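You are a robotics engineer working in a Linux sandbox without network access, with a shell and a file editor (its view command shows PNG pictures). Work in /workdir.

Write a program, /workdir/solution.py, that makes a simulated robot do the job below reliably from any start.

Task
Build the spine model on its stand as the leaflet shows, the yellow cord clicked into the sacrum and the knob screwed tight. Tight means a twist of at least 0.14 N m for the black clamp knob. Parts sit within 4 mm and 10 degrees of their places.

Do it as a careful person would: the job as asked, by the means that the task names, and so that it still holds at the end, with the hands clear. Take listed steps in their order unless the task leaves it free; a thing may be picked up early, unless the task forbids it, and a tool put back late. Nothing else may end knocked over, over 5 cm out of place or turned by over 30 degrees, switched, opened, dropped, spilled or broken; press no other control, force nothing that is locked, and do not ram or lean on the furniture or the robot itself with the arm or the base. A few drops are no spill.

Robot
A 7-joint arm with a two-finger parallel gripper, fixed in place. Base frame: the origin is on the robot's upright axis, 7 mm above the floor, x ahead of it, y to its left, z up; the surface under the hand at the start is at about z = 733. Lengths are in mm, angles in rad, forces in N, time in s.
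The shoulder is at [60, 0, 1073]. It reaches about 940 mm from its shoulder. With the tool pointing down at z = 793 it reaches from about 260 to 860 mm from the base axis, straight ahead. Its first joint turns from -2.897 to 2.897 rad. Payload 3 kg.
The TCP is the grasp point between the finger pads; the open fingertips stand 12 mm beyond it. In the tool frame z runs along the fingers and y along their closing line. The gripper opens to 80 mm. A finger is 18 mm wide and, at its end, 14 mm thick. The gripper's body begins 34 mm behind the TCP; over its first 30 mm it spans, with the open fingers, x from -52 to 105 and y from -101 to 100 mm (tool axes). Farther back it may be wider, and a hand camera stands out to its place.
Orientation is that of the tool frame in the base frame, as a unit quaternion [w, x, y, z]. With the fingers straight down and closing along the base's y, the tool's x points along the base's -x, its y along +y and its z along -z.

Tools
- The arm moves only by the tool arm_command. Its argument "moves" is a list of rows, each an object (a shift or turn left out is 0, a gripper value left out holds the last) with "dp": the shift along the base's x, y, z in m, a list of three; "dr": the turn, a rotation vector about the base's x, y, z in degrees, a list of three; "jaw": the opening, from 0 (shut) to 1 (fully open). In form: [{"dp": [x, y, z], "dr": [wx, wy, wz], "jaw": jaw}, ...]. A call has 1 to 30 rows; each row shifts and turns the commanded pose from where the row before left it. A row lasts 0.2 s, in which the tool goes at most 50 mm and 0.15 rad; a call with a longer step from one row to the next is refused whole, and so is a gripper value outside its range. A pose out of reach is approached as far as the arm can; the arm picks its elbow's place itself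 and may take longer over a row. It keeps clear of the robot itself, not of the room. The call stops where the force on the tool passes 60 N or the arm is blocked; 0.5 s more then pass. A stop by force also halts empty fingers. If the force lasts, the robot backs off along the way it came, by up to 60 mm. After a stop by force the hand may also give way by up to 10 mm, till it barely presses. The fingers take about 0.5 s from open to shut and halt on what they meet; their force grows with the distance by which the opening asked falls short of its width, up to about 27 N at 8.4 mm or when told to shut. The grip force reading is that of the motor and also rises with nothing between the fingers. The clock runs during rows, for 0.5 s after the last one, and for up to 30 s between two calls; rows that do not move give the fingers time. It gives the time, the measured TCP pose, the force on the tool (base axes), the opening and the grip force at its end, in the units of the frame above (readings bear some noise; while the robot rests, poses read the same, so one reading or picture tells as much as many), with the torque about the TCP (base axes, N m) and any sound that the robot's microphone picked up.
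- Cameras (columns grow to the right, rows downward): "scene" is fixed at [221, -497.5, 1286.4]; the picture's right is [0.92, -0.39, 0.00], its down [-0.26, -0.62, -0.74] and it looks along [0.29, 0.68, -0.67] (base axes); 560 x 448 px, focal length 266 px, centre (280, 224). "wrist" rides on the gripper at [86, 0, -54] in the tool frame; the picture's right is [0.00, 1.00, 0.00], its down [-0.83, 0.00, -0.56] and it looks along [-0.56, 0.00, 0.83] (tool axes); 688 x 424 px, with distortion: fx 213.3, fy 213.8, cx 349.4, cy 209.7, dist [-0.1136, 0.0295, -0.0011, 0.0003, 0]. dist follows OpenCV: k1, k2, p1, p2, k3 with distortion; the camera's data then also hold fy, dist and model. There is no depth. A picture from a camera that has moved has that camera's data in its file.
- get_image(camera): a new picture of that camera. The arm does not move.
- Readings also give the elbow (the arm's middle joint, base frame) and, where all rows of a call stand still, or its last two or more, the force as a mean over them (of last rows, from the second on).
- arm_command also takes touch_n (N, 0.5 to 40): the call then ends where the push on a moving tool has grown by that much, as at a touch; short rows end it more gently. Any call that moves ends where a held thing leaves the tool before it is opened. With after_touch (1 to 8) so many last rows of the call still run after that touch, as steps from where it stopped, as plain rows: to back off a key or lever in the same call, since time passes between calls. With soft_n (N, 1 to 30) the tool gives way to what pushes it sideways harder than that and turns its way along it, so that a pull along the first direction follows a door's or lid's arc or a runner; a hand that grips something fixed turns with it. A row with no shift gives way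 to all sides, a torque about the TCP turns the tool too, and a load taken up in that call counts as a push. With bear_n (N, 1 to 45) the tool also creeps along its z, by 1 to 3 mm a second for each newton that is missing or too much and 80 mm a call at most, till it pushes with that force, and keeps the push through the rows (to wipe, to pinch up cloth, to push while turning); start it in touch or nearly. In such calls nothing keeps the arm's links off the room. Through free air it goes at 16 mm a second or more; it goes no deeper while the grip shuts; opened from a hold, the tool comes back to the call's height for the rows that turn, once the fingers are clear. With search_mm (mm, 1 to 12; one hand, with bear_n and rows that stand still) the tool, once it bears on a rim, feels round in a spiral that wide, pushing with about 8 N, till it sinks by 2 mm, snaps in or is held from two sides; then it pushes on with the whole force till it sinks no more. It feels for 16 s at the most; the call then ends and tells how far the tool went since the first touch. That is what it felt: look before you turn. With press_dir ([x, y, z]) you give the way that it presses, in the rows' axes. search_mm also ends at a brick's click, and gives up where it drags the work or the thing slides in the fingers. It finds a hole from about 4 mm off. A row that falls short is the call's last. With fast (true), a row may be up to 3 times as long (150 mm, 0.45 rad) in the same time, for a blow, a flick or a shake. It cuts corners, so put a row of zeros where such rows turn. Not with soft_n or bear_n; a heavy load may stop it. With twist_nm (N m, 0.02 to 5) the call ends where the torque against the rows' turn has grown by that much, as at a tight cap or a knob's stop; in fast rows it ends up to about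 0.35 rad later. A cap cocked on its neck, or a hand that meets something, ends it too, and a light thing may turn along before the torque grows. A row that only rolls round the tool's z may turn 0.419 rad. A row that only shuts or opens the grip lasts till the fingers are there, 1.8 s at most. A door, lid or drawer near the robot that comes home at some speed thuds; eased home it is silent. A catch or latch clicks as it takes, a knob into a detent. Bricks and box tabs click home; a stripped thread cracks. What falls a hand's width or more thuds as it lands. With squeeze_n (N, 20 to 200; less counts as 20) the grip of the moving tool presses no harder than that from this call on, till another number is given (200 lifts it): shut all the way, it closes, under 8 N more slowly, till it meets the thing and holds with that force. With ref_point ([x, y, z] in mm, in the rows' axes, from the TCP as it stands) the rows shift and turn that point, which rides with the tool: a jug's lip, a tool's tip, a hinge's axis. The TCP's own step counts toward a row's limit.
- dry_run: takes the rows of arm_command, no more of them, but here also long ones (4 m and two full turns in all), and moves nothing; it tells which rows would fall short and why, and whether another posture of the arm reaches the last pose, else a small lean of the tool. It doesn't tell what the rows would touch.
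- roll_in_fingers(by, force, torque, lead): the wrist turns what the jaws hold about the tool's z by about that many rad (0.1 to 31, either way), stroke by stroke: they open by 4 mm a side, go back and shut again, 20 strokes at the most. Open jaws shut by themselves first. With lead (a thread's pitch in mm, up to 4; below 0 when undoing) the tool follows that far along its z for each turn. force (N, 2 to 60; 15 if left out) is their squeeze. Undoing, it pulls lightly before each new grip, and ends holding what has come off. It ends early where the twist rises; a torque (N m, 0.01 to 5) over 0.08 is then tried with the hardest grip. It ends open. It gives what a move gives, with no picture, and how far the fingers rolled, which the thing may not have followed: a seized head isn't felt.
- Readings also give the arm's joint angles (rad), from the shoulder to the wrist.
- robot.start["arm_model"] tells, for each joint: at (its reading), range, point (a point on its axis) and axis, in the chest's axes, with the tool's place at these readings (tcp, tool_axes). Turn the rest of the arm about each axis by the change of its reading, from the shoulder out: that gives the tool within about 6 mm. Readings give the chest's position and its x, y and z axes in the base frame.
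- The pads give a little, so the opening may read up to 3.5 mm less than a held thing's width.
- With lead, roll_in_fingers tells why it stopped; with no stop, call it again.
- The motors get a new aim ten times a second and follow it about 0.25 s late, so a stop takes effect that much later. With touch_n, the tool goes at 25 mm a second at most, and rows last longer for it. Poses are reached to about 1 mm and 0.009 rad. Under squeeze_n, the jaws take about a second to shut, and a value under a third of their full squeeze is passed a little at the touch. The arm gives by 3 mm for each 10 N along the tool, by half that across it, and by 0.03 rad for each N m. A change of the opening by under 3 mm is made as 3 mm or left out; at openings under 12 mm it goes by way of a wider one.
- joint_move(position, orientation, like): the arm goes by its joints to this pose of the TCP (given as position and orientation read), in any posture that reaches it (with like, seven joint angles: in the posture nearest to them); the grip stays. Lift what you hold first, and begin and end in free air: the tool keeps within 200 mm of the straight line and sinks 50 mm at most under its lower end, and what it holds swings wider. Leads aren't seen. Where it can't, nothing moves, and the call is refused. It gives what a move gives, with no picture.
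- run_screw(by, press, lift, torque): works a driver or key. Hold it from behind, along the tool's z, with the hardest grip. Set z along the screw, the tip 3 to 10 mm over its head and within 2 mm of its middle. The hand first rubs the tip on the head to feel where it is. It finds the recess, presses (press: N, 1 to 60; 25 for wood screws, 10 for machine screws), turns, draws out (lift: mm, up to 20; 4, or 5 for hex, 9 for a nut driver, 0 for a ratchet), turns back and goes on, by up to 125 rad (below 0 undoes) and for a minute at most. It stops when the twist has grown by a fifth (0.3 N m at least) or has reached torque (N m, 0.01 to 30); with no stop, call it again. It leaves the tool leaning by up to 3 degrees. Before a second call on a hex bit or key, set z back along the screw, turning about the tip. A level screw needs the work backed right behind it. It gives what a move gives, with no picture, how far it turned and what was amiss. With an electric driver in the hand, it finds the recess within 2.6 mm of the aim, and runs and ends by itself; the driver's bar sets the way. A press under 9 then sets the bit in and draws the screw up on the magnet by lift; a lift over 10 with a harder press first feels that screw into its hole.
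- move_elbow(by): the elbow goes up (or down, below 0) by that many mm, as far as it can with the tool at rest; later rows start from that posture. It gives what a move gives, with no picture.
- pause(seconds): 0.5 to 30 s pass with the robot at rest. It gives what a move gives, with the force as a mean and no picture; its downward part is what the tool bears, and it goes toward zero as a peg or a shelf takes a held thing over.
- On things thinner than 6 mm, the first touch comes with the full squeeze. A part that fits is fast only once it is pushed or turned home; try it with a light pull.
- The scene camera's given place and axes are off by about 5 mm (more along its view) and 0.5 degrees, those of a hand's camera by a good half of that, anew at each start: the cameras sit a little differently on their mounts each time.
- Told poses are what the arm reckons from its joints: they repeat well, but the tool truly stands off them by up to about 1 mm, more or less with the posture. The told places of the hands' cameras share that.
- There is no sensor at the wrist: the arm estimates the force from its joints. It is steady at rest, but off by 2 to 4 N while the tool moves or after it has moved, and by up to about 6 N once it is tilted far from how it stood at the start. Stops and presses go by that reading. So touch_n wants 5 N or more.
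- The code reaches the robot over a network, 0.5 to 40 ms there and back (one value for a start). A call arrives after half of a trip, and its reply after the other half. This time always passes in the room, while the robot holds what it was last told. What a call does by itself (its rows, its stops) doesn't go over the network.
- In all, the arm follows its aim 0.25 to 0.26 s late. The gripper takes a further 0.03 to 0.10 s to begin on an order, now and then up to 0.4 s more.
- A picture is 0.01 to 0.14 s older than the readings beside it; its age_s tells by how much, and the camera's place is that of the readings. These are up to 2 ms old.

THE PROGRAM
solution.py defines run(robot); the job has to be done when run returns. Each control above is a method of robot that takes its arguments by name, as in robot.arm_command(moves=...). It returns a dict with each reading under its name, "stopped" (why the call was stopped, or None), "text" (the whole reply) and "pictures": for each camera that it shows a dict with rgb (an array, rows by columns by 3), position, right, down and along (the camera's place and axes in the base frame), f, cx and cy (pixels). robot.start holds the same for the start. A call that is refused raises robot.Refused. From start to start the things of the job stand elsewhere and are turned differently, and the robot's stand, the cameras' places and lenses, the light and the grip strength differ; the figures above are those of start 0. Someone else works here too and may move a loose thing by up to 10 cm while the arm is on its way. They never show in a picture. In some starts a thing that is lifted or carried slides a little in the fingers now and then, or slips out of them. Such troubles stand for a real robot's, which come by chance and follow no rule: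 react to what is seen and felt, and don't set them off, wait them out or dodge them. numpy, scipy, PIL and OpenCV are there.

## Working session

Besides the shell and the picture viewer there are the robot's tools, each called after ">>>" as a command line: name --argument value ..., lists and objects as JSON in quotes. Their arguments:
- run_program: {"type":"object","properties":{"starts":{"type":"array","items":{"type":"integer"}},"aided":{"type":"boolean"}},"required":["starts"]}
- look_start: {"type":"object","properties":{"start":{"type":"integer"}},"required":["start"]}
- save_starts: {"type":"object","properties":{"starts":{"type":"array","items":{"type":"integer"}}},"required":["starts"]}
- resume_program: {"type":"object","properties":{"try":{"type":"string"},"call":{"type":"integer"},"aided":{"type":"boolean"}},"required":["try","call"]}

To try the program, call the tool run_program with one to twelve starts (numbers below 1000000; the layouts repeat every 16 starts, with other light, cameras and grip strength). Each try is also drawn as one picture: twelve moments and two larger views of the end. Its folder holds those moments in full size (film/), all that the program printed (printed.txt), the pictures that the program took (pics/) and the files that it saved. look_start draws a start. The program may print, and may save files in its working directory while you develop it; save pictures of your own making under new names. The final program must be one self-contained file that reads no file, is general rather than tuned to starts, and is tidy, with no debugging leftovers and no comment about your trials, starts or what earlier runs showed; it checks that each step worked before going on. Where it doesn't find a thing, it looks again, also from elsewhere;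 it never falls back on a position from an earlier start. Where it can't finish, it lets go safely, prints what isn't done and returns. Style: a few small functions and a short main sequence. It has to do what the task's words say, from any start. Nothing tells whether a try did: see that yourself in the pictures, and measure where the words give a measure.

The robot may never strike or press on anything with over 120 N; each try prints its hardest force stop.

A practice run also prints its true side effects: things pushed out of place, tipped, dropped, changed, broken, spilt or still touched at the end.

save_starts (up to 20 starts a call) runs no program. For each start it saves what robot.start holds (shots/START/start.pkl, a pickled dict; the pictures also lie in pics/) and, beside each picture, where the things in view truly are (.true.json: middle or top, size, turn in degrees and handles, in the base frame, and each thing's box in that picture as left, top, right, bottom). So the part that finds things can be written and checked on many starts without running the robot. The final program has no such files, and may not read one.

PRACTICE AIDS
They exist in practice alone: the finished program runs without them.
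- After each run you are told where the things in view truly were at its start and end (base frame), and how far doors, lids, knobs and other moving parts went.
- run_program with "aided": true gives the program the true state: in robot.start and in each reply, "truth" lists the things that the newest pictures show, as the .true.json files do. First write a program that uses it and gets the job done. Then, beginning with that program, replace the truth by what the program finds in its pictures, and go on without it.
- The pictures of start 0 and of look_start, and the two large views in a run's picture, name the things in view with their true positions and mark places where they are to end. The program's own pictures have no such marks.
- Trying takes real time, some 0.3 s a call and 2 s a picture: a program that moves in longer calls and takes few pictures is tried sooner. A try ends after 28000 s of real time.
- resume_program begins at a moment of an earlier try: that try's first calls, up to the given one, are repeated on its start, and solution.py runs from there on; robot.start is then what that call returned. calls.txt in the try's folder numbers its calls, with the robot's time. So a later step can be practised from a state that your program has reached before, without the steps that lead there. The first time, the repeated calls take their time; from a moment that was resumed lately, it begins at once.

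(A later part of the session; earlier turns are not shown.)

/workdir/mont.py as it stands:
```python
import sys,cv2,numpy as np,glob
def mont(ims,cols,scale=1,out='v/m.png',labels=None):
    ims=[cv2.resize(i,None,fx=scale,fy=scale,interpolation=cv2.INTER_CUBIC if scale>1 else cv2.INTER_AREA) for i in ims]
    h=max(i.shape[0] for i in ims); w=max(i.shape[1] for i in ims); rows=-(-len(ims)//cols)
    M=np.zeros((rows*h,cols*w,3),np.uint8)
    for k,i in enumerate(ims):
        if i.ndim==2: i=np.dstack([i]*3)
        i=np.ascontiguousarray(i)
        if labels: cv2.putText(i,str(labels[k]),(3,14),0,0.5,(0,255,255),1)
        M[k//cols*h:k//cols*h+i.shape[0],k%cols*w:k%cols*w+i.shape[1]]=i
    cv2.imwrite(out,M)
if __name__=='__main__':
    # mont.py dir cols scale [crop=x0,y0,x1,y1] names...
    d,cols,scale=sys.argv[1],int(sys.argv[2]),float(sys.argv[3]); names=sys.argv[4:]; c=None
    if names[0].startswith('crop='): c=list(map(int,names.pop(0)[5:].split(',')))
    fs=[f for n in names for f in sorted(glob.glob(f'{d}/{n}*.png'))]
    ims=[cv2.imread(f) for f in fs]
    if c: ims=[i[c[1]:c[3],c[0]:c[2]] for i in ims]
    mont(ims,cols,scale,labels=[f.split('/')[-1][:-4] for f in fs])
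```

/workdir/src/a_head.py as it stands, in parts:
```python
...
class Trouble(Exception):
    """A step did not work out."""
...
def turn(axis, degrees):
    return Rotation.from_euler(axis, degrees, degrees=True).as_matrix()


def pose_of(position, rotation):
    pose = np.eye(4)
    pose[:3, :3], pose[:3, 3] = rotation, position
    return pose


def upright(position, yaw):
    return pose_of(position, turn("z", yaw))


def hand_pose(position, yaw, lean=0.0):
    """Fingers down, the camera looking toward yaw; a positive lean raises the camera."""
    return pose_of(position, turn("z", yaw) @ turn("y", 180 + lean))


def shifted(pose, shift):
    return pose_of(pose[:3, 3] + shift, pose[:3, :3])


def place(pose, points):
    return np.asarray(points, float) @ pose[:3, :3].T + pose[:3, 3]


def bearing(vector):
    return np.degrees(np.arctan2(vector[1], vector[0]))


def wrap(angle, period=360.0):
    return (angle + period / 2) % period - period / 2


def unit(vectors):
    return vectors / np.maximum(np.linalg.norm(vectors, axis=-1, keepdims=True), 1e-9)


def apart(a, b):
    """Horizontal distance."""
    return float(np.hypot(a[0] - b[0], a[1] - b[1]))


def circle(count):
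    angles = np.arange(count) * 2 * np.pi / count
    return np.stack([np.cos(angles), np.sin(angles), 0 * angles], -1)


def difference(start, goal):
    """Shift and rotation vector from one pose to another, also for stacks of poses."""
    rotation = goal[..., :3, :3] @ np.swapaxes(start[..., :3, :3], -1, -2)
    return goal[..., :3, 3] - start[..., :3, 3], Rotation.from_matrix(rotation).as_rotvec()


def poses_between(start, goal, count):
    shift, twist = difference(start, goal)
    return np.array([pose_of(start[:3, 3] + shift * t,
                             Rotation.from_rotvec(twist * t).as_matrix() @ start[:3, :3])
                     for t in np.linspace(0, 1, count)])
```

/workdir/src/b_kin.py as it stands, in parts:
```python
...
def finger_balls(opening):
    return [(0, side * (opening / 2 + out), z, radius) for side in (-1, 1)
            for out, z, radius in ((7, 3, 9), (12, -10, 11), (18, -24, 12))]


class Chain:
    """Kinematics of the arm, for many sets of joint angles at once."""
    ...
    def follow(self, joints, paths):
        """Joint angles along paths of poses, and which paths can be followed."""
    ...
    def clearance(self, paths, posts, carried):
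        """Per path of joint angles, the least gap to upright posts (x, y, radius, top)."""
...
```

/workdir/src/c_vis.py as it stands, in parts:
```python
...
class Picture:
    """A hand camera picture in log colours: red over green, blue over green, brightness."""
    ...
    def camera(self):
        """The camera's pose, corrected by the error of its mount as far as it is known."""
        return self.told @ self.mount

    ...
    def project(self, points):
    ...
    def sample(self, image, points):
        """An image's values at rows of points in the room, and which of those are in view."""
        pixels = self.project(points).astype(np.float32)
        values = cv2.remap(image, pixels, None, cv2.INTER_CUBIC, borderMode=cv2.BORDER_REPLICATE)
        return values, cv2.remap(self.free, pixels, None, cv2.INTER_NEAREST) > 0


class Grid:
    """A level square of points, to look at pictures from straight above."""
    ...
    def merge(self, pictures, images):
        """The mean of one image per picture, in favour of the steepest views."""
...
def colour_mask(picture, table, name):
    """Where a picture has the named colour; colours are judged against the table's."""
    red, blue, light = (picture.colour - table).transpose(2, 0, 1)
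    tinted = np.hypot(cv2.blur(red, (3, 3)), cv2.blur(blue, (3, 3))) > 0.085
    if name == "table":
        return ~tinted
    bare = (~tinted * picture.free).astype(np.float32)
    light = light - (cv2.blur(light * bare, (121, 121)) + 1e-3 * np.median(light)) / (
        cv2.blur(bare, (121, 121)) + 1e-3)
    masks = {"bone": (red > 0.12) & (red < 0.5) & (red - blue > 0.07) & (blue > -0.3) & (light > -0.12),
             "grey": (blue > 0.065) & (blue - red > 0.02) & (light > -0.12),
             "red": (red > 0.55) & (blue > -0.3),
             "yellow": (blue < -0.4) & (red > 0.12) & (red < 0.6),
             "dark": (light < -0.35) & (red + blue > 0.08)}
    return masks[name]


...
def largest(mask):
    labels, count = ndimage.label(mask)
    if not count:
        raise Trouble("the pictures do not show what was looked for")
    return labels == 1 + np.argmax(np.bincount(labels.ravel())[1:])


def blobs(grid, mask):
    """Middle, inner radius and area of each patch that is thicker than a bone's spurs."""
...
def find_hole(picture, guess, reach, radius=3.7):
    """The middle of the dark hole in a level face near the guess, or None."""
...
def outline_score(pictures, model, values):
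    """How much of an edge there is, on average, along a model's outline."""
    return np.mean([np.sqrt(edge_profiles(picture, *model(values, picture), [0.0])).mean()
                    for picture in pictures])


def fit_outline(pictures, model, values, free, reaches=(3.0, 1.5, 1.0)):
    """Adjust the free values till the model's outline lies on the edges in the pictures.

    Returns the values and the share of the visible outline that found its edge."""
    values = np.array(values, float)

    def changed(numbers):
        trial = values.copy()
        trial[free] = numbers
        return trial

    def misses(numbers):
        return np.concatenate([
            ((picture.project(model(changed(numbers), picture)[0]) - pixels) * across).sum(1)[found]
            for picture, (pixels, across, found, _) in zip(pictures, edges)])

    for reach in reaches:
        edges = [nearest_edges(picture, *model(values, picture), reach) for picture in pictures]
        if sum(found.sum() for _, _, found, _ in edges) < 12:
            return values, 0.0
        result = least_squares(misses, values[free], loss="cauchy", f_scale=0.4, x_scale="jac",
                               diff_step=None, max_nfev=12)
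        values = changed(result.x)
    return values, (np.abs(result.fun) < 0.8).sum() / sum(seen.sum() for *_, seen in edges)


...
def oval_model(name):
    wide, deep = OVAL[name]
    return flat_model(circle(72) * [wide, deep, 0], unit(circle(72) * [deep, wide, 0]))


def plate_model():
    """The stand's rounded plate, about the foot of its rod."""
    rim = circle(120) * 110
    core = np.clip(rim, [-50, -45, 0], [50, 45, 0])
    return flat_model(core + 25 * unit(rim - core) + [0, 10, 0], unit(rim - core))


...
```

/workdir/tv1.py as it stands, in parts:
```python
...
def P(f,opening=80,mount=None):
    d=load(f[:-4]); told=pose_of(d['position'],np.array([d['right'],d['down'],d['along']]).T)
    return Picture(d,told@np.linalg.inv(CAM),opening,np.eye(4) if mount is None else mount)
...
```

View /workdir/v/m.png

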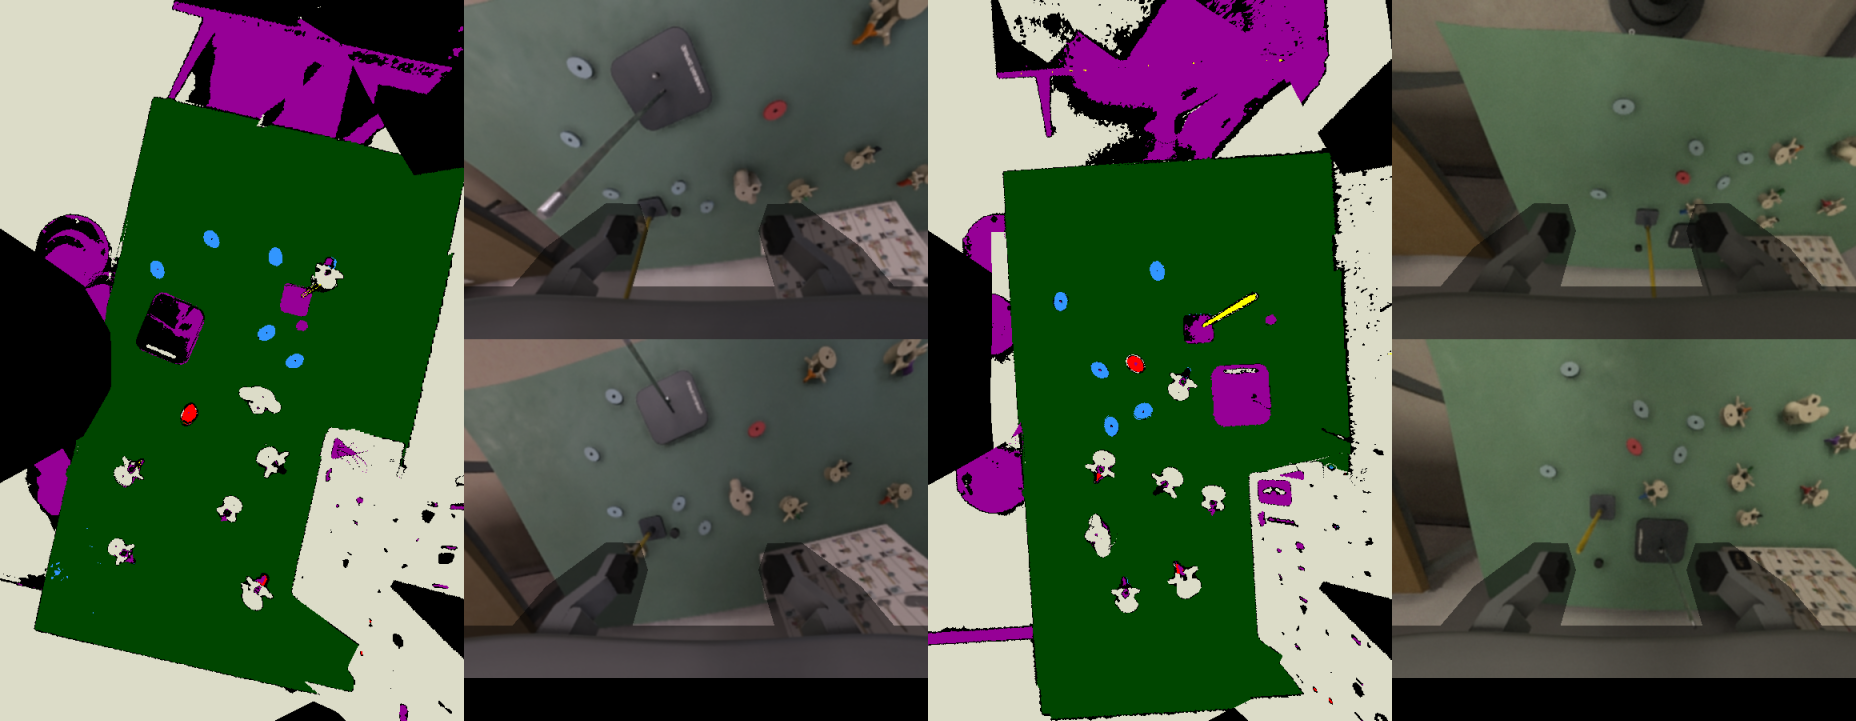

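```bash
cd /workdir; python - <<'E'
s=open('src/c_vis.py').read()
s=s.replace('''"dark": (light < -0.35) & (red + blue > 0.08)}''','''"dark": (light < -0.1) & (red + blue > 0.1) & (red < 0.4)}''')
s=s.replace('''x_scale="jac",
                               diff_step=None, max_nfev=12)''','''x_scale="jac",
                               max_nfev=12)''')
open('src/c_vis.py','w').write(s)
E
cat > src/d_arm.py <<'E'
# ---------------------------------------------------------------- the robot

class Arm:
    """The robot's controls, with its newest readings."""

    def __init__(self, robot):
        self.robot, self.chain = robot, Chain(robot.start)
        self.mount, self.sounds = np.eye(4), ""
        self.note(robot.start)

    def note(self, reply):
        w, x, y, z = reply["orientation"]
        self.pose = pose_of(reply["position"], Rotation.from_quat([x, y, z, w]).as_matrix())
        self.joints, self.opening = np.array(reply["joint angles"]), reply["gripper_width"]
        self.sounds += str(reply.get("heard", ""))
        self.reply = reply
        return reply

    def send(self, rows, **options):
        return self.note(self.robot.arm_command(moves=rows, **options))

    def line(self, goal, step=40.0, **options):
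        """Move straight to a pose, a step each row; tells whether nothing stopped the move."""
        shift, twist = difference(self.pose, goal)
        count = 1 + int(max(np.linalg.norm(shift) / step, np.linalg.norm(twist) / 0.14))
        row = {"dp": (shift / count / 1000).tolist(), "dr": np.degrees(twist / count).tolist()}
        return not any(self.send([row] * min(30, count - done), **options)["stopped"]
                       for done in range(0, count, 30))

    def shift(self, by, step=40.0, **options):
        return self.line(shifted(self.pose, by), step, **options)

    def settle(self, goal, point=(0, 0, 0), within=0.35):
        """Bring a point that rides with the tool exactly over its place at the goal."""
        self.line(goal, 20)
        for _ in range(5):
            miss = place(goal, point) - place(self.pose, point)
            askew = np.degrees(np.linalg.norm(difference(self.pose, goal)[1])) > 0.6
            if np.linalg.norm(miss * [1, 1, 0.5]) < within and not askew:
                break
            self.line(goal if askew else shifted(self.pose, miss))

    def swing(self, goal, joints):
        x, y, z, w = Rotation.from_matrix(goal[:3, :3]).as_quat().tolist()
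        return not self.note(self.robot.joint_move(
            position=goal[:3, 3].tolist(), orientation=[w, x, y, z], like=joints.tolist()))["stopped"]

    def jaws(self, opening):
        self.send([{"jaw": float(np.clip(opening / 80, 0, 1))}])

    def picture(self):
        data = self.robot.get_image(camera="wrist")["pictures"]["wrist"]
        return Picture(data, self.pose, self.opening, self.mount)


E
cat > src/e_bench.py <<'E'
# ---------------------------------------------------------------- what is on the table

@dataclass(eq=False)
class Part:
    name: str
    at: np.ndarray
    yaw: float = 0.0

    @property
    def kind(self):
        return kind_of(self.name)

    @property
    def pose(self):
        return upright(self.at, self.yaw)


def kind_of(name):
    return "vertebra" if name in VERTEBRAE else name.split()[-1]


# Upright posts (x, y, radius, top) that cover a part, in its own frame.
POSTS = {"disc": [(-8, 0, 17, 0), (8, 0, 17, 0)], "knob": [(0, 0, 15, 0)],
         "vertebra": [(0, 0, 28, 0), (0, 27, 42, 6)],
         "sacrum": [(0, 10, 33, 0), (-35, 9, 18, 0), (35, 9, 18, 0)],
         "cord": [(0, 0, 7, 0), (0, 0, 12, -190), (0, 0, 48, -228)],
         "stand": [(x, y, 52, 0) for x in (-33, 33) for y in (-19, 39)]}


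@dataclass(eq=False)
class Bench:
    """All that is known about the table."""
    colour: np.ndarray
    z: float
    scale: float = 1.0
    outline: np.ndarray = None                  # of the table's open top
    fixed: list = field(default_factory=list)   # posts for the leaflet and the walls
    loose: list = field(default_factory=list)   # parts that lie about
    built: list = field(default_factory=list)   # names of the parts on the stand
    stand: Part = None                          # its frame is at the rod's foot
    tip: np.ndarray = None                      # of the rod

    def height(self, name):
        return HEIGHT[kind_of(name)] * self.scale

    def stack_top(self):
        return self.stand.at[2] + sum(self.height(name) for name in self.built if name != "cord")

    def inside(self, point):
        """How far a point is within the table's open top."""
        return cv2.pointPolygonTest(self.outline, (float(point[0]), float(point[1])), True)

    def posts(self, without=None):
        stack = (self.stack_top() - self.stand.at[2]) / self.scale
        model = [(0, 0, ROD_RADIUS, ROD_HEIGHT - HEIGHT["stand"])]
        if self.built:
            model += [(x, y, r, HEIGHT["sacrum"]) for x, y, r, _ in POSTS["sacrum"]]
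        if "cord" in self.built:
            model.append((0, CORD_OFFSET, CORD_RADIUS, 252))
        if "L5" in self.built:
            model += [(x, y, r, stack + top) for x, y, r, top in POSTS["vertebra"]]
        shapes = [(part, POSTS[part.kind]) for part in self.loose if part is not without]
        shapes.append((self.stand, POSTS["stand"] + model))
        posts = list(self.fixed)
        for part, shape in shapes:
            shape = np.array(shape) * self.scale
            posts.extend(np.insert(place(part.pose, shape[:, [0, 1, 3]]), 2, shape[:, 2], axis=1))
        return np.array(posts)


def top_mask(bench, pictures, grid, name):
    return grid.merge(pictures, [colour_mask(p, bench.colour, name) for p in pictures]) > 0.5


def map_table(bench, pictures, grid):
    """Find the table's outline, and fence off the leaflet and what lies beyond the far edges."""
    bare = ndimage.binary_opening(top_mask(bench, pictures, grid, "table"), iterations=2)
    top = largest(ndimage.binary_fill_holes(ndimage.binary_closing(bare, iterations=4)))
    gap = 45 / grid.step
    top |= ndimage.distance_transform_edt(ndimage.distance_transform_edt(~top) < gap) > gap
    contours, _ = cv2.findContours(top.astype(np.uint8), cv2.RETR_EXTERNAL, cv2.CHAIN_APPROX_NONE)
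    columns, rows = max(contours, key=len)[:, 0].T
    bench.outline = grid.points[rows, columns, :2].astype(np.float32)
    corners = cv2.boxPoints(cv2.minAreaRect(bench.outline))
    middle, far = corners.mean(0), 2e4
    bench.fixed = leaflet_posts(bench, corners)
    for edge in (corners + np.roll(corners, 1, axis=0)) / 2:
        outward = unit(edge - middle)
        if outward @ edge > 0:
            bench.fixed.append((*(edge + outward * (far + 15)), far, bench.z + far))


def leaflet_posts(bench, corners):
    """The leaflet cuts a notch into the table's outline and leans back from its front edge."""
    notch = np.array([point for point in bench.outline
                      if cv2.pointPolygonTest(corners, point.tolist(), True) > 50])
    if len(notch) < 60:
        raise Trouble("the leaflet is not to be seen")
    best = []
    for yaw in bearing(notch.mean(0)) + np.arange(-50, 51):
        local = notch @ turn("z", yaw)[:2, :2]
        near = np.abs(local[:, 0, None] - local[::5, 0]) < 4
        edge = local[near[:, near.sum(0).argmax()]]
        if len(edge) > len(best):
            best, axes = edge, turn("z", yaw)[:2, :2]
    front, ends = np.median(best[:, 0]), (best[:, 1].min() + 15, best[:, 1].max() - 15)
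    return [(*axes @ (front + 22 + back, side), 25, bench.z + min(1.85 * (back + 15), 270))
            for back in range(0, 141, 20) for side in np.linspace(*ends, 13)]


def spot_parts(bench, pictures, centre, half):
    """Rough places of the discs, bones and knob in a square of the table."""
    found = []
    for colour, level in (("bone", 24), ("grey", 9), ("red", 9), ("dark", 12)):
        grid = Grid([centre[0], centre[1], bench.z + level], half, 2.0)
        for at, radius, area in blobs(grid, top_mask(bench, pictures, grid, colour)):
            radius, area, name = radius / bench.scale, area / bench.scale ** 2, None
            if colour == "bone" and 12.5 < radius < 36:
                name = "sacrum" if area > 3100 else "vertebra"
            elif colour == "dark" and 10.5 < radius < 19 and area < 1300:
                name = "knob"
            elif colour in ("grey", "red") and 12 < radius < 23 and area < 2200:
                name = colour + " disc"
            if name and bench.inside(at) > 8:
                found.append(Part(name, np.append(at[:2], bench.z + bench.height(name))))
    tall = [(bench.stand, 85)] + [(part, 40) for part in bench.loose if part.name == "cord"]
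    return [part for part in found if all(apart(part.at, t.at) > r * bench.scale for t, r in tall)]


def views_of(pictures, point, margin=25, steepness=0.45):
    """The pictures that show a point and what is round it, the steepest view first."""
    def steep(picture):
        return unit(picture.camera[:3, 3] - point)[2]
    return sorted((p for p in pictures if steep(p) > steepness
                   and p.sample(p.grey, [point + circle(8) * margin])[1].all()), key=steep, reverse=True)


def locate(bench, picture, part, reach=8.0):
    """The exact pose of a part that lies flat near where it is believed to be, or None."""
    scale = bench.scale
    if part.kind == "knob":
        values, share = fit_outline([picture], knob_model, [*part.at, 0, scale], [0, 1], (6, 3, 1.5))
        return Part(part.name, values[:3], part.yaw) if share > 0.5 else None
    if part.kind == "sacrum":
        return locate_sacrum(bench, picture, part, reach)
    hole = find_hole(picture, part.at, reach, 3.7 * scale)
    if hole is None:
        return None
    model = oval_model(part.name)
    sizes = (0.86, 0.93, 1.0, 1.07, 1.14) if part.name == "vertebra" else (1.0,)
    start = max(([*hole, yaw, scale * size] for yaw in range(0, 180, 6) for size in sizes),
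                key=lambda values: outline_score([picture], model, np.array(values)))
    values, share = fit_outline([picture], model, start, [0, 1, 3, 4], (2.0, 1.0))
    if share < 0.45 or abs(values[4] / scale - 1) > 0.2 or apart(values, hole) > 3:
        return None
    yaw = part.yaw + wrap(values[3] - part.yaw, 180)
    if part.kind == "vertebra":
        arch = np.array([[(x, y, -8) for x in range(-14, 15, 4) for y in range(26, 41, 2)]]) * scale
        bare = colour_mask(picture, bench.colour, "table").astype(np.float32)
        yaw = min((yaw, yaw + 180),
                  key=lambda y: picture.sample(bare, place(upright(hole, y), arch))[0].mean())
    return Part(part.name, hole, yaw)


def knob_model(values, picture):
    """The knob's silhouette: its far rim at the top and its near rim at the foot."""
    normals = circle(48)
    points = values[:3] + normals * OVAL["knob"][0] * values[4]
    facing = ((picture.camera[:3, 3] - points) * normals).sum(1) > 0
    return points - np.outer(facing, UP) * HEIGHT["knob"] * values[4], normals


def locate_sacrum(bench, picture, part, reach):
    """The sacrum by its two holes, of which the cord's socket is the wider."""
    scale = bench.scale
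    first = find_hole(picture, part.at, reach + 8, 4.2 * scale)
    if first is None:
        return None
    round_it = (first + circle(72) * CORD_OFFSET * scale)[:, None]
    inner, outer = (picture.sample(picture.grey, round_it + circle(12) * r * scale)[0] for r in (3, 9))
    second = find_hole(picture, round_it[np.argmax(outer.min(1) - inner.max(1)), 0], 3, 4.6 * scale)
    if second is None:
        return None
    socket, hole = sorted((first, second), key=lambda at: np.divide(*(
        picture.sample(picture.grey, [at + circle(24) * r * scale])[0].mean() for r in (4.6, 9))))
    socket, hole = find_hole(picture, socket, 2, 5.6 * scale), find_hole(picture, hole, 2, 3.7 * scale)
    if socket is None or hole is None or abs(apart(socket, hole) / scale - CORD_OFFSET) > 3.5:
        return None
    return Part(part.name, hole, bearing(socket - hole) - 90)


def locate_in(bench, pictures, part, reach=8.0):
    for picture in views_of(pictures, part.at)[:3]:
        found = locate(bench, picture, part, reach)
        if found:
            return found
    return None


def find_stand(bench, pictures, centre, half, free):
    """Fit the plate, the largest island on the table; its label tells which way it faces."""
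    grid = Grid([centre[0], centre[1], bench.z + 12], half, 3.0)
    islands = [(radius, at) for at, radius, _ in blobs(grid, ~top_mask(bench, pictures, grid, "table"))
               if 52 < radius < 95 and bench.inside(at) > 50]
    if not islands:
        raise Trouble("the stand is not to be seen")
    middle = np.append(max(islands, key=lambda island: island[0])[1][:2], bench.z + bench.height("stand"))
    views, model = views_of(pictures, middle, 20), plate_model()
    label = np.array([[(x, y, 0) for x in range(54, 66, 2) for y in range(-25, 46, 3)]])

    def values_at(yaw, scale):
        return np.array([*place(upright(middle, yaw), [0, -10 * scale, 0]), yaw, scale])

    def lettering(values):
        points = place(upright(values[:3], values[3]), label * values[4])
        return sum((np.abs(np.diff(grey)) * seen[:, 1:]).mean()
                   for grey, seen in (view.sample(view.grey, points) for view in views[:3]))

    if not views:
        raise Trouble("the stand is not to be seen")
    scales = (0.92, 0.96, 1.0, 1.04, 1.08) if 4 in free else (bench.scale,)
    values = max((values_at(yaw, scale) for yaw in range(0, 180, 5) for scale in scales),
                 key=lambda v: outline_score(views[:1], model, v))
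    values = max((values_at(values[3] + quarter, values[4]) for quarter in (0, 90, 180, 270)), key=lettering)
    values, share = fit_outline(views, model, values, free, (12, 6, 3, 2))
    if share < 0.4:
        raise Trouble("the stand's plate could not be measured")
    return values


def find_cord(bench, pictures, centre, half):
    """The upright cord is where all views see yellow at all heights."""
    masks, votes = [colour_mask(p, bench.colour, "yellow") for p in pictures], 0
    for level in (60, 100, 140, 180):
        grid = Grid([centre[0], centre[1], bench.z + level], half, 3.0)
        votes = votes + ndimage.maximum_filter(grid.merge(pictures, masks), 3)
    votes = ndimage.gaussian_filter(votes, 1.0)
    for index in np.argsort(votes, axis=None)[::-1][:2000]:
        at = grid.points.reshape(-1, 3)[index]
        if votes.flat[index] > 1.8 and bench.inside(at) > 20:
            return Part("cord", np.append(at[:2], bench.z + 242 * bench.scale))
    return None


E
cat > src/f_plan.py <<'E'
# ---------------------------------------------------------------- getting about

SAFE_GAP, ROOMY_GAP = 2.0, 15.0
# Where the hand may leave the table's airspace: so far toward the robot, so far to the left.
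EXITS = [[(0, 0), (60, 0), (130, 0), (220, 0)],
         [(back, side) for back in (-70, 0, 90, 200) for side in (-170, -80, 80, 170)] + [(-80, 0)]]


@dataclass
class Way:
    """Poses from low over the table up to travelling height, and the joint angles up there."""
    poses: list
    joints: np.ndarray
    cost: float


def gap_cost(gaps):
    return np.where(gaps < SAFE_GAP, np.inf, np.maximum(ROOMY_GAP - gaps, 0) ** 2 / 15)


def way_up(chain, bench, joints, poses, posts, carried):
    """The clearest way through these poses and on upward, from one of these postures, or None."""
    posts = posts[np.hypot(*(posts[:, :2] - poses[0][:2, 3]).T) - posts[:, 2] < 650]
    if len(joints):
        joints = joints[chain.clearance(joints[:, None], posts, carried) >= SAFE_GAP]
    if not len(joints):
        return None
    last, balls = poses[-1], np.array(carried)
    hang = np.max(balls[:, 3] - balls[:, :3] @ last[2, :3])
    rise = max(bench.tip[2] + 45 + min(hang, 60) - last[2, 3], 0)
    radial = turn("z", bearing(last[:3, 3] - chain.shoulder))
    best = Way([], joints[0], np.inf)
    for exits in EXITS:
        tops = [shifted(last, radial @ [-back, side, rise]) for back, side in exits]
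        paths = np.array([[*poses, *poses_between(last, top, 13)[1:]] for top in tops])
        steps, possible = chain.follow(np.repeat(joints, len(tops), 0), np.tile(paths, (len(joints), 1, 1, 1)))
        for index in np.flatnonzero(possible):
            cost = abs(steps[index, 0, 2]) + np.hypot(*exits[index % len(tops)]) / 300
            if cost < best.cost:
                cost += gap_cost(chain.clearance(steps[index:index + 1], posts, carried))[0]
            if cost < best.cost:
                best = Way([*poses, tops[index % len(tops)]], steps[index, -1], cost)
        if best.cost < 2:
            break
    return best if best.poses else None


def way_to(chain, bench, poses, posts, carried):
    postures = chain.postures(poses[0], (0, 0.35, -0.35, 0.8, -0.8, 1.3, -1.3))
    return way_up(chain, bench, postures, poses, posts, carried)


def rise(arm, bench, posts, carried):
    """Go up to travelling height, by a first short lift if the hand is hemmed in."""
    for lift in (0, 25, 25, 40):
        if lift:
            arm.shift(UP * lift, 15)
        way = way_up(arm.chain, bench, arm.joints[None], [arm.pose], posts, carried)
        if way:
            if np.allclose(way.poses[-1], arm.pose) or arm.line(way.poses[-1]):
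                return
            break
    raise Trouble("the way up is not free")


def line_is_clear(arm, goal, posts, carried):
    steps, possible = arm.chain.follow(arm.joints[None], poses_between(arm.pose, goal, 30)[None])
    gaps = arm.chain.clearance(steps[0, :, None], posts, carried)
    return possible[0] and gaps.min() >= ROOMY_GAP and abs(steps[0, -1, 2]) < 0.6


def travel(arm, bench, way, stop, posts, carried):
    """Go to a pose of a way: straight if that is clear, else up, across and down."""
    if not line_is_clear(arm, way.poses[stop], posts, carried):
        rise(arm, bench, posts, carried)
        if not arm.swing(way.poses[-1], way.joints):
            raise Trouble("the arm was stopped on its way across")
    if not arm.line(way.poses[stop]):
        raise Trouble("the arm was stopped on its way")


def look_from(arm, bench, poses):
    """A picture from the first of these poses that is well clear of everything, or None."""
    posts, fingers = bench.posts(), finger_balls(arm.opening)
    for pose in poses:
        way = way_to(arm.chain, bench, [pose], posts, fingers)
        if way and way.cost < 3:
            travel(arm, bench, way, 0, posts, fingers)
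            return arm.picture()
    return None


def over(arm, point, distances, leans=(20,)):
    """Poses that put the camera straight over a point, those with the least turning first."""
    azimuth = bearing(point - arm.chain.shoulder)
    now = bearing(arm.pose[:3, 1]) - 90 - bearing(arm.pose[:3, 3] - arm.chain.shoulder)
    yaws = sorted(range(-90, 181, 45), key=lambda yaw: abs(wrap(yaw - now)))
    for distance, lean, yaw in product(distances, leans, yaws):
        pose = hand_pose(point + UP * distance, azimuth + yaw, lean)
        yield shifted(pose, pose[:3, :3] @ [-86, 0, 54])


E
cat > src/g_survey.py <<'E'
# ---------------------------------------------------------------- looking round

def overview(arm, height, radius):
    """Pictures of the whole table from high above, and the table's colour."""
    def shoot(azimuth):
        pose = hand_pose(turn("z", azimuth) @ [radius, 0, 0] + [*arm.chain.shoulder[:2], height], azimuth, 12)
        if not arm.swing(pose, arm.chain.postures(pose, [0])[0]):
            raise Trouble("the arm was stopped while looking round")
        return arm.picture()

    def table_goes_on(picture, azimuth):
        spot = turn("z", azimuth) @ [radius + 90, 0, 0] + [*arm.chain.shoulder[:2], height - 390]
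        bare, seen = picture.sample(colour_mask(picture, colour, "table").astype(np.float32),
                                    Grid(spot, 80, 8).points)
        return (bare * seen).sum() > 0.3 * seen.sum()

    pictures = [shoot(0)]
    colour = np.median(pictures[0].colour[30:250, 170:520].reshape(-1, 3), axis=0)
    for side in (-1, 1):
        pictures.append(shoot(side * 20))
        for azimuth in (side * 40, side * 60):
            if not table_goes_on(pictures[-1], azimuth):
                break
            pictures.append(shoot(azimuth))
    return pictures, colour


def survey(arm):
    """Find the table, the stand and every part, roughly."""
    guess = arm.chain.shoulder[2] - 333
    arm.shift(UP * (guess + 390 - arm.pose[2, 3]))
    pictures, problem = [arm.picture()], None
    for radius in (600, 500, 660):
        more, colour = overview(arm, guess + 390, radius)
        pictures += more
        try:
            return read_table(Bench(colour, guess), pictures), pictures
        except Trouble as trouble:
            problem = trouble
    raise problem


def read_table(bench, pictures):
    centre, half = [550, 0], 950
    map_table(bench, pictures, Grid([*centre, bench.z], 1300, 4.0))
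    set_stand(bench, find_stand(bench, pictures, centre, half, [0, 1, 2, 3, 4]))
    cord = find_cord(bench, pictures, centre, half)
    bench.loose = [cord] if cord else []
    spotted = spot_parts(bench, pictures, centre, half)
    bench.loose += filter(None, (locate_in(bench, pictures, part) for part in spotted))
    names = [part.name for part in bench.loose]
    needed = ["vertebra" if name in VERTEBRAE else name for name in ORDER]
    missing = sorted({name for name in needed if names.count(name) != needed.count(name)})
    if missing:
        raise Trouble("could not make out: " + ", ".join(missing))
    return bench


def set_stand(bench, values):
    bench.stand, bench.scale = Part("stand", values[:3], values[3]), values[4]
    bench.z = values[2] - bench.height("stand")
    bench.tip = np.append(values[:2], bench.z + ROD_HEIGHT * bench.scale)


def calibrate(arm, bench, pictures):
    """Look at a disc from all sides, then find the camera's true place from the holes seen."""
    discs = [part for part in bench.loose if part.kind == "disc"]
    tall = [bench.stand] + [part for part in bench.loose if part.name == "cord"]
    disc = max(discs, key=lambda d: min(240, *(apart(d.at, t.at) for t in tall))
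               - 0.5 * abs(apart(d.at, arm.chain.shoulder) - 480))
    azimuth = bearing(disc.at - arm.chain.shoulder)
    for yaw, lean in ((-95, 0), (-5, 0), (0, 30), (90, 0), (180, 0), (180, 30)):
        pictures.append(look_from(arm, bench, (
            hand_pose(disc.at + UP * height, azimuth + yaw + aside, lean)
            for height in (45, 80) for aside in (0, 20, -20))))
    pictures[:] = filter(None, pictures)
    for reach in (8.0, 2.5):
        adjust_mount(arm.mount, bench, pictures, reach)
    set_stand(bench, find_stand(bench, pictures, bench.stand.at, 200, [0, 1, 2, 3, 4]))


def adjust_mount(mount, bench, pictures, reach):
    """Fit the mount's error and the holes' places so that all sightings agree."""
    parts = [part for part in bench.loose if part.kind in ("disc", "vertebra", "sacrum")]
    sightings = []
    for picture in pictures:
        holes = [(index, find_hole(picture, part.at, reach, 3.7 * bench.scale))
                 for index, part in enumerate(parts) if views_of([picture], part.at, 10, 0.6)]
        holes = [(index, hole) for index, hole in holes if hole is not None]
        if holes:
            indices, points = map(np.array, zip(*holes))
            doubt = np.hypot(0.2, 60 / np.linalg.norm(points - picture.camera[:3, 3], axis=1))
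            sightings.append((picture, indices, picture.project(points), doubt[:, None]))
    before = np.array([part.at for part in parts])

    def misses(numbers):
        mount[:] = pose_of(numbers[:3], Rotation.from_rotvec(numbers[3:6] / 500).as_matrix())
        points = before + numbers[6:].reshape(-1, 3)
        return np.concatenate([((picture.project(points[indices]) - pixels) / doubt).ravel()
                               for picture, indices, pixels, doubt in sightings]
                              + [numbers[:6] / 3, numbers[6:] / 15])

    result = least_squares(misses, np.zeros(6 + before.size), loss="soft_l1", max_nfev=30)
    if np.median(np.abs(misses(result.x))) > 2:
        raise Trouble("the pictures do not agree with each other")
    for part, at in zip(parts, before + result.x[6:].reshape(-1, 3)):
        part.at = at


E
cat > dbg.py <<'E'


import pickle as _pk, time as _tm
np.set_printoptions(precision=2,suppress=True,linewidth=220)
_PICS=[]; _LOG=open('log.txt','w'); _T0=_tm.time(); _TRUTH={}
def log(*a): print(*a,file=_LOG,flush=True)
def _picture(self):
    o=self.robot.get_image(camera="wrist"); data=o["pictures"]["wrist"]; _TRUTH['t']=o.get('truth')
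    _PICS.append(dict(data={k:v for k,v in data.items() if k!='rgb'},tool=self.pose,opening=self.opening,mount=self.mount.copy(),truth=o.get('truth')))
    _pk.dump(_PICS,open('pics.pkl','wb')); log('   pic',len(_PICS)-1)
    p=Picture(data,self.pose,self.opening,self.mount); p.n=len(_PICS)-1
    return p
Arm.picture=_picture
_note=Arm.note
def _n(self,r):
    _note(self,r)
    extra={k:(v if not isinstance(v,str) else v[:70]) for k,v in r.items() if k not in('time','position','force','moment','gripper_width','finger_force','stopped','text','pictures','truth','orientation','joint angles','elbow','chest position','chest axes','arm_model','mean force') and not k.startswith('joints')}
    log('   >',r['time'],'(%d)'%(_tm.time()-_T0),r['position'],'F',r['force'],'Mz',r['moment'][2],'w',r['gripper_width'],'q',self.joints,extra or '')
    return r
Arm.note=_n
E
cat > x6.py <<'E'
def run(robot):
    arm=Arm(robot)
    bench,pictures=survey(arm); log(bench.z,bench.scale,bench.stand)
    calibrate(arm,bench,pictures); print(bench.z,bench.scale,bench.stand,arm.mount[:3,3],np.degrees(Rotation.from_matrix(arm.mount[:3,:3]).as_rotvec()))
    for part in sorted(bench.loose,key=lambda p:bearing(p.at)):
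        if part.kind in('vertebra','sacrum','knob'):
            p=look_from(arm,bench,over(arm,place(part.pose,[0,15,0]),(130,200,300))); log('look',part,p and p.n)
    for tip in (bench.tip,bench.loose[0].at):
      az=bearing(tip-arm.chain.shoulder)
      for yaw in (-90,0,90,180):
        p=look_from(arm,bench,[shifted(h,h[:3,:3]@[-x,0,0]) for z in (10,40,80) for x in (35,0) for h in [hand_pose(tip+UP*z,az+yaw)]]); log('tip',tip,yaw,p and p.n)
    rise(arm,bench,bench.posts(),finger_balls(80))
    _pk.dump({k:(v if k not in('loose','stand') else [p.__dict__ for p in (v if k=='loose' else [v])]) for k,v in bench.__dict__.items()},open('bench.pkl','wb'))
E
cat > tv2.py <<'E'
from tv1 import *
exec(''.join(open(f).read() for f in sorted(glob.glob('src/[d-z]_*.py'))))
np.set_printoptions(precision=1,suppress=True,linewidth=220)
for r in sys.argv[1:]:
    mount=np.eye(4)
    pics=[P(f,80,mount) for f in sorted(glob.glob(f'runs/{r}/pics/*wrist.png'))]
    t=time.time()
    b=Bench(np.median(pics[1].colour[40:250,200:500].reshape(-1,3),0),740)
    try: read_table(b,pics)
    except Trouble as e: print(e)
    print(time.time()-t,b.z,b.scale,b.stand,np.array(b.fixed)[[0,12]])
    adjust_mount(mount,b,pics,8);print(time.time()-t,mount[:3,3])
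    for p in b.loose: print(p.name,p.at,round(p.yaw))
E
python tv2.py 008_start0 008_start3
```

```text
4.1777122020721436 732.5383591567199 1.0014234207440809 Part(name='stand', at=array([484.9, -76. , 748.6]), yaw=np.float64(112.23996374827856)) [[887.7 218.3  25.  767.8]
 [810.1 573.9  25.  767.8]]
4.6056318283081055 [ 2.   1.7 -0.1]
cord [ 796.  -153.   974.9] 0
vertebra [ 863.  -191.8  760.6] 205
sacrum [700.1  88.3 784.5] 25
vertebra [718.8 244.  760.1] -49
vertebra [357.5 291.6 759.4] 230
vertebra [632.2 363.  759.9] 29
vertebra [337.8 467.7 759.7] -48
vertebra [679.6 595.7 758.6] 219
grey disc [ 581.9 -303.7  744. ] 52
grey disc [ 746.1 -258.2  744.3] 83
grey disc [ 442.2 -225.9  743. ] 64
grey disc [721.1 -68.3 743.7] -33
grey disc [793.3   5.1 744.2] -23
red disc [522.6 137.2 743.8] -54
knob [808.9 -87.  750.6] 0
could not make out: knob
3.809511661529541 732.5205888159528 1.033525431300053 Part(name='stand', at=array([824.7,  88.6, 749.1]), yaw=np.float64(266.94977698803575)) [[883.  325.8  25.  767.8]
 [904.  687.9  25.  767.8]]
4.248183488845825 [2.1 3.6 2.8]
cord [727.  -78.  982.6] 0
vertebra [676.4  81.6 762.5] 210
vertebra [489.7 251.6 762.3] 20
vertebra [659.8 295.1 762.7] 45
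vertebra [762.  335.2 763.5] 9
sacrum [485.  438.4 786.8] 83
vertebra [699.9 568.  761.5] 151
vertebra [542.2 610.9 762.8] 174
grey disc [ 627.7 -220.7  746.5] 79
grey disc [ 384.  -143.5  745.8] -89
grey disc [478.9  28.4 746.6] 37
grey disc [588.4 132.2 746.1] -20
grey disc [507.5 168.1 746.1] 75
red disc [569.3  11.8 746.2] 43
```

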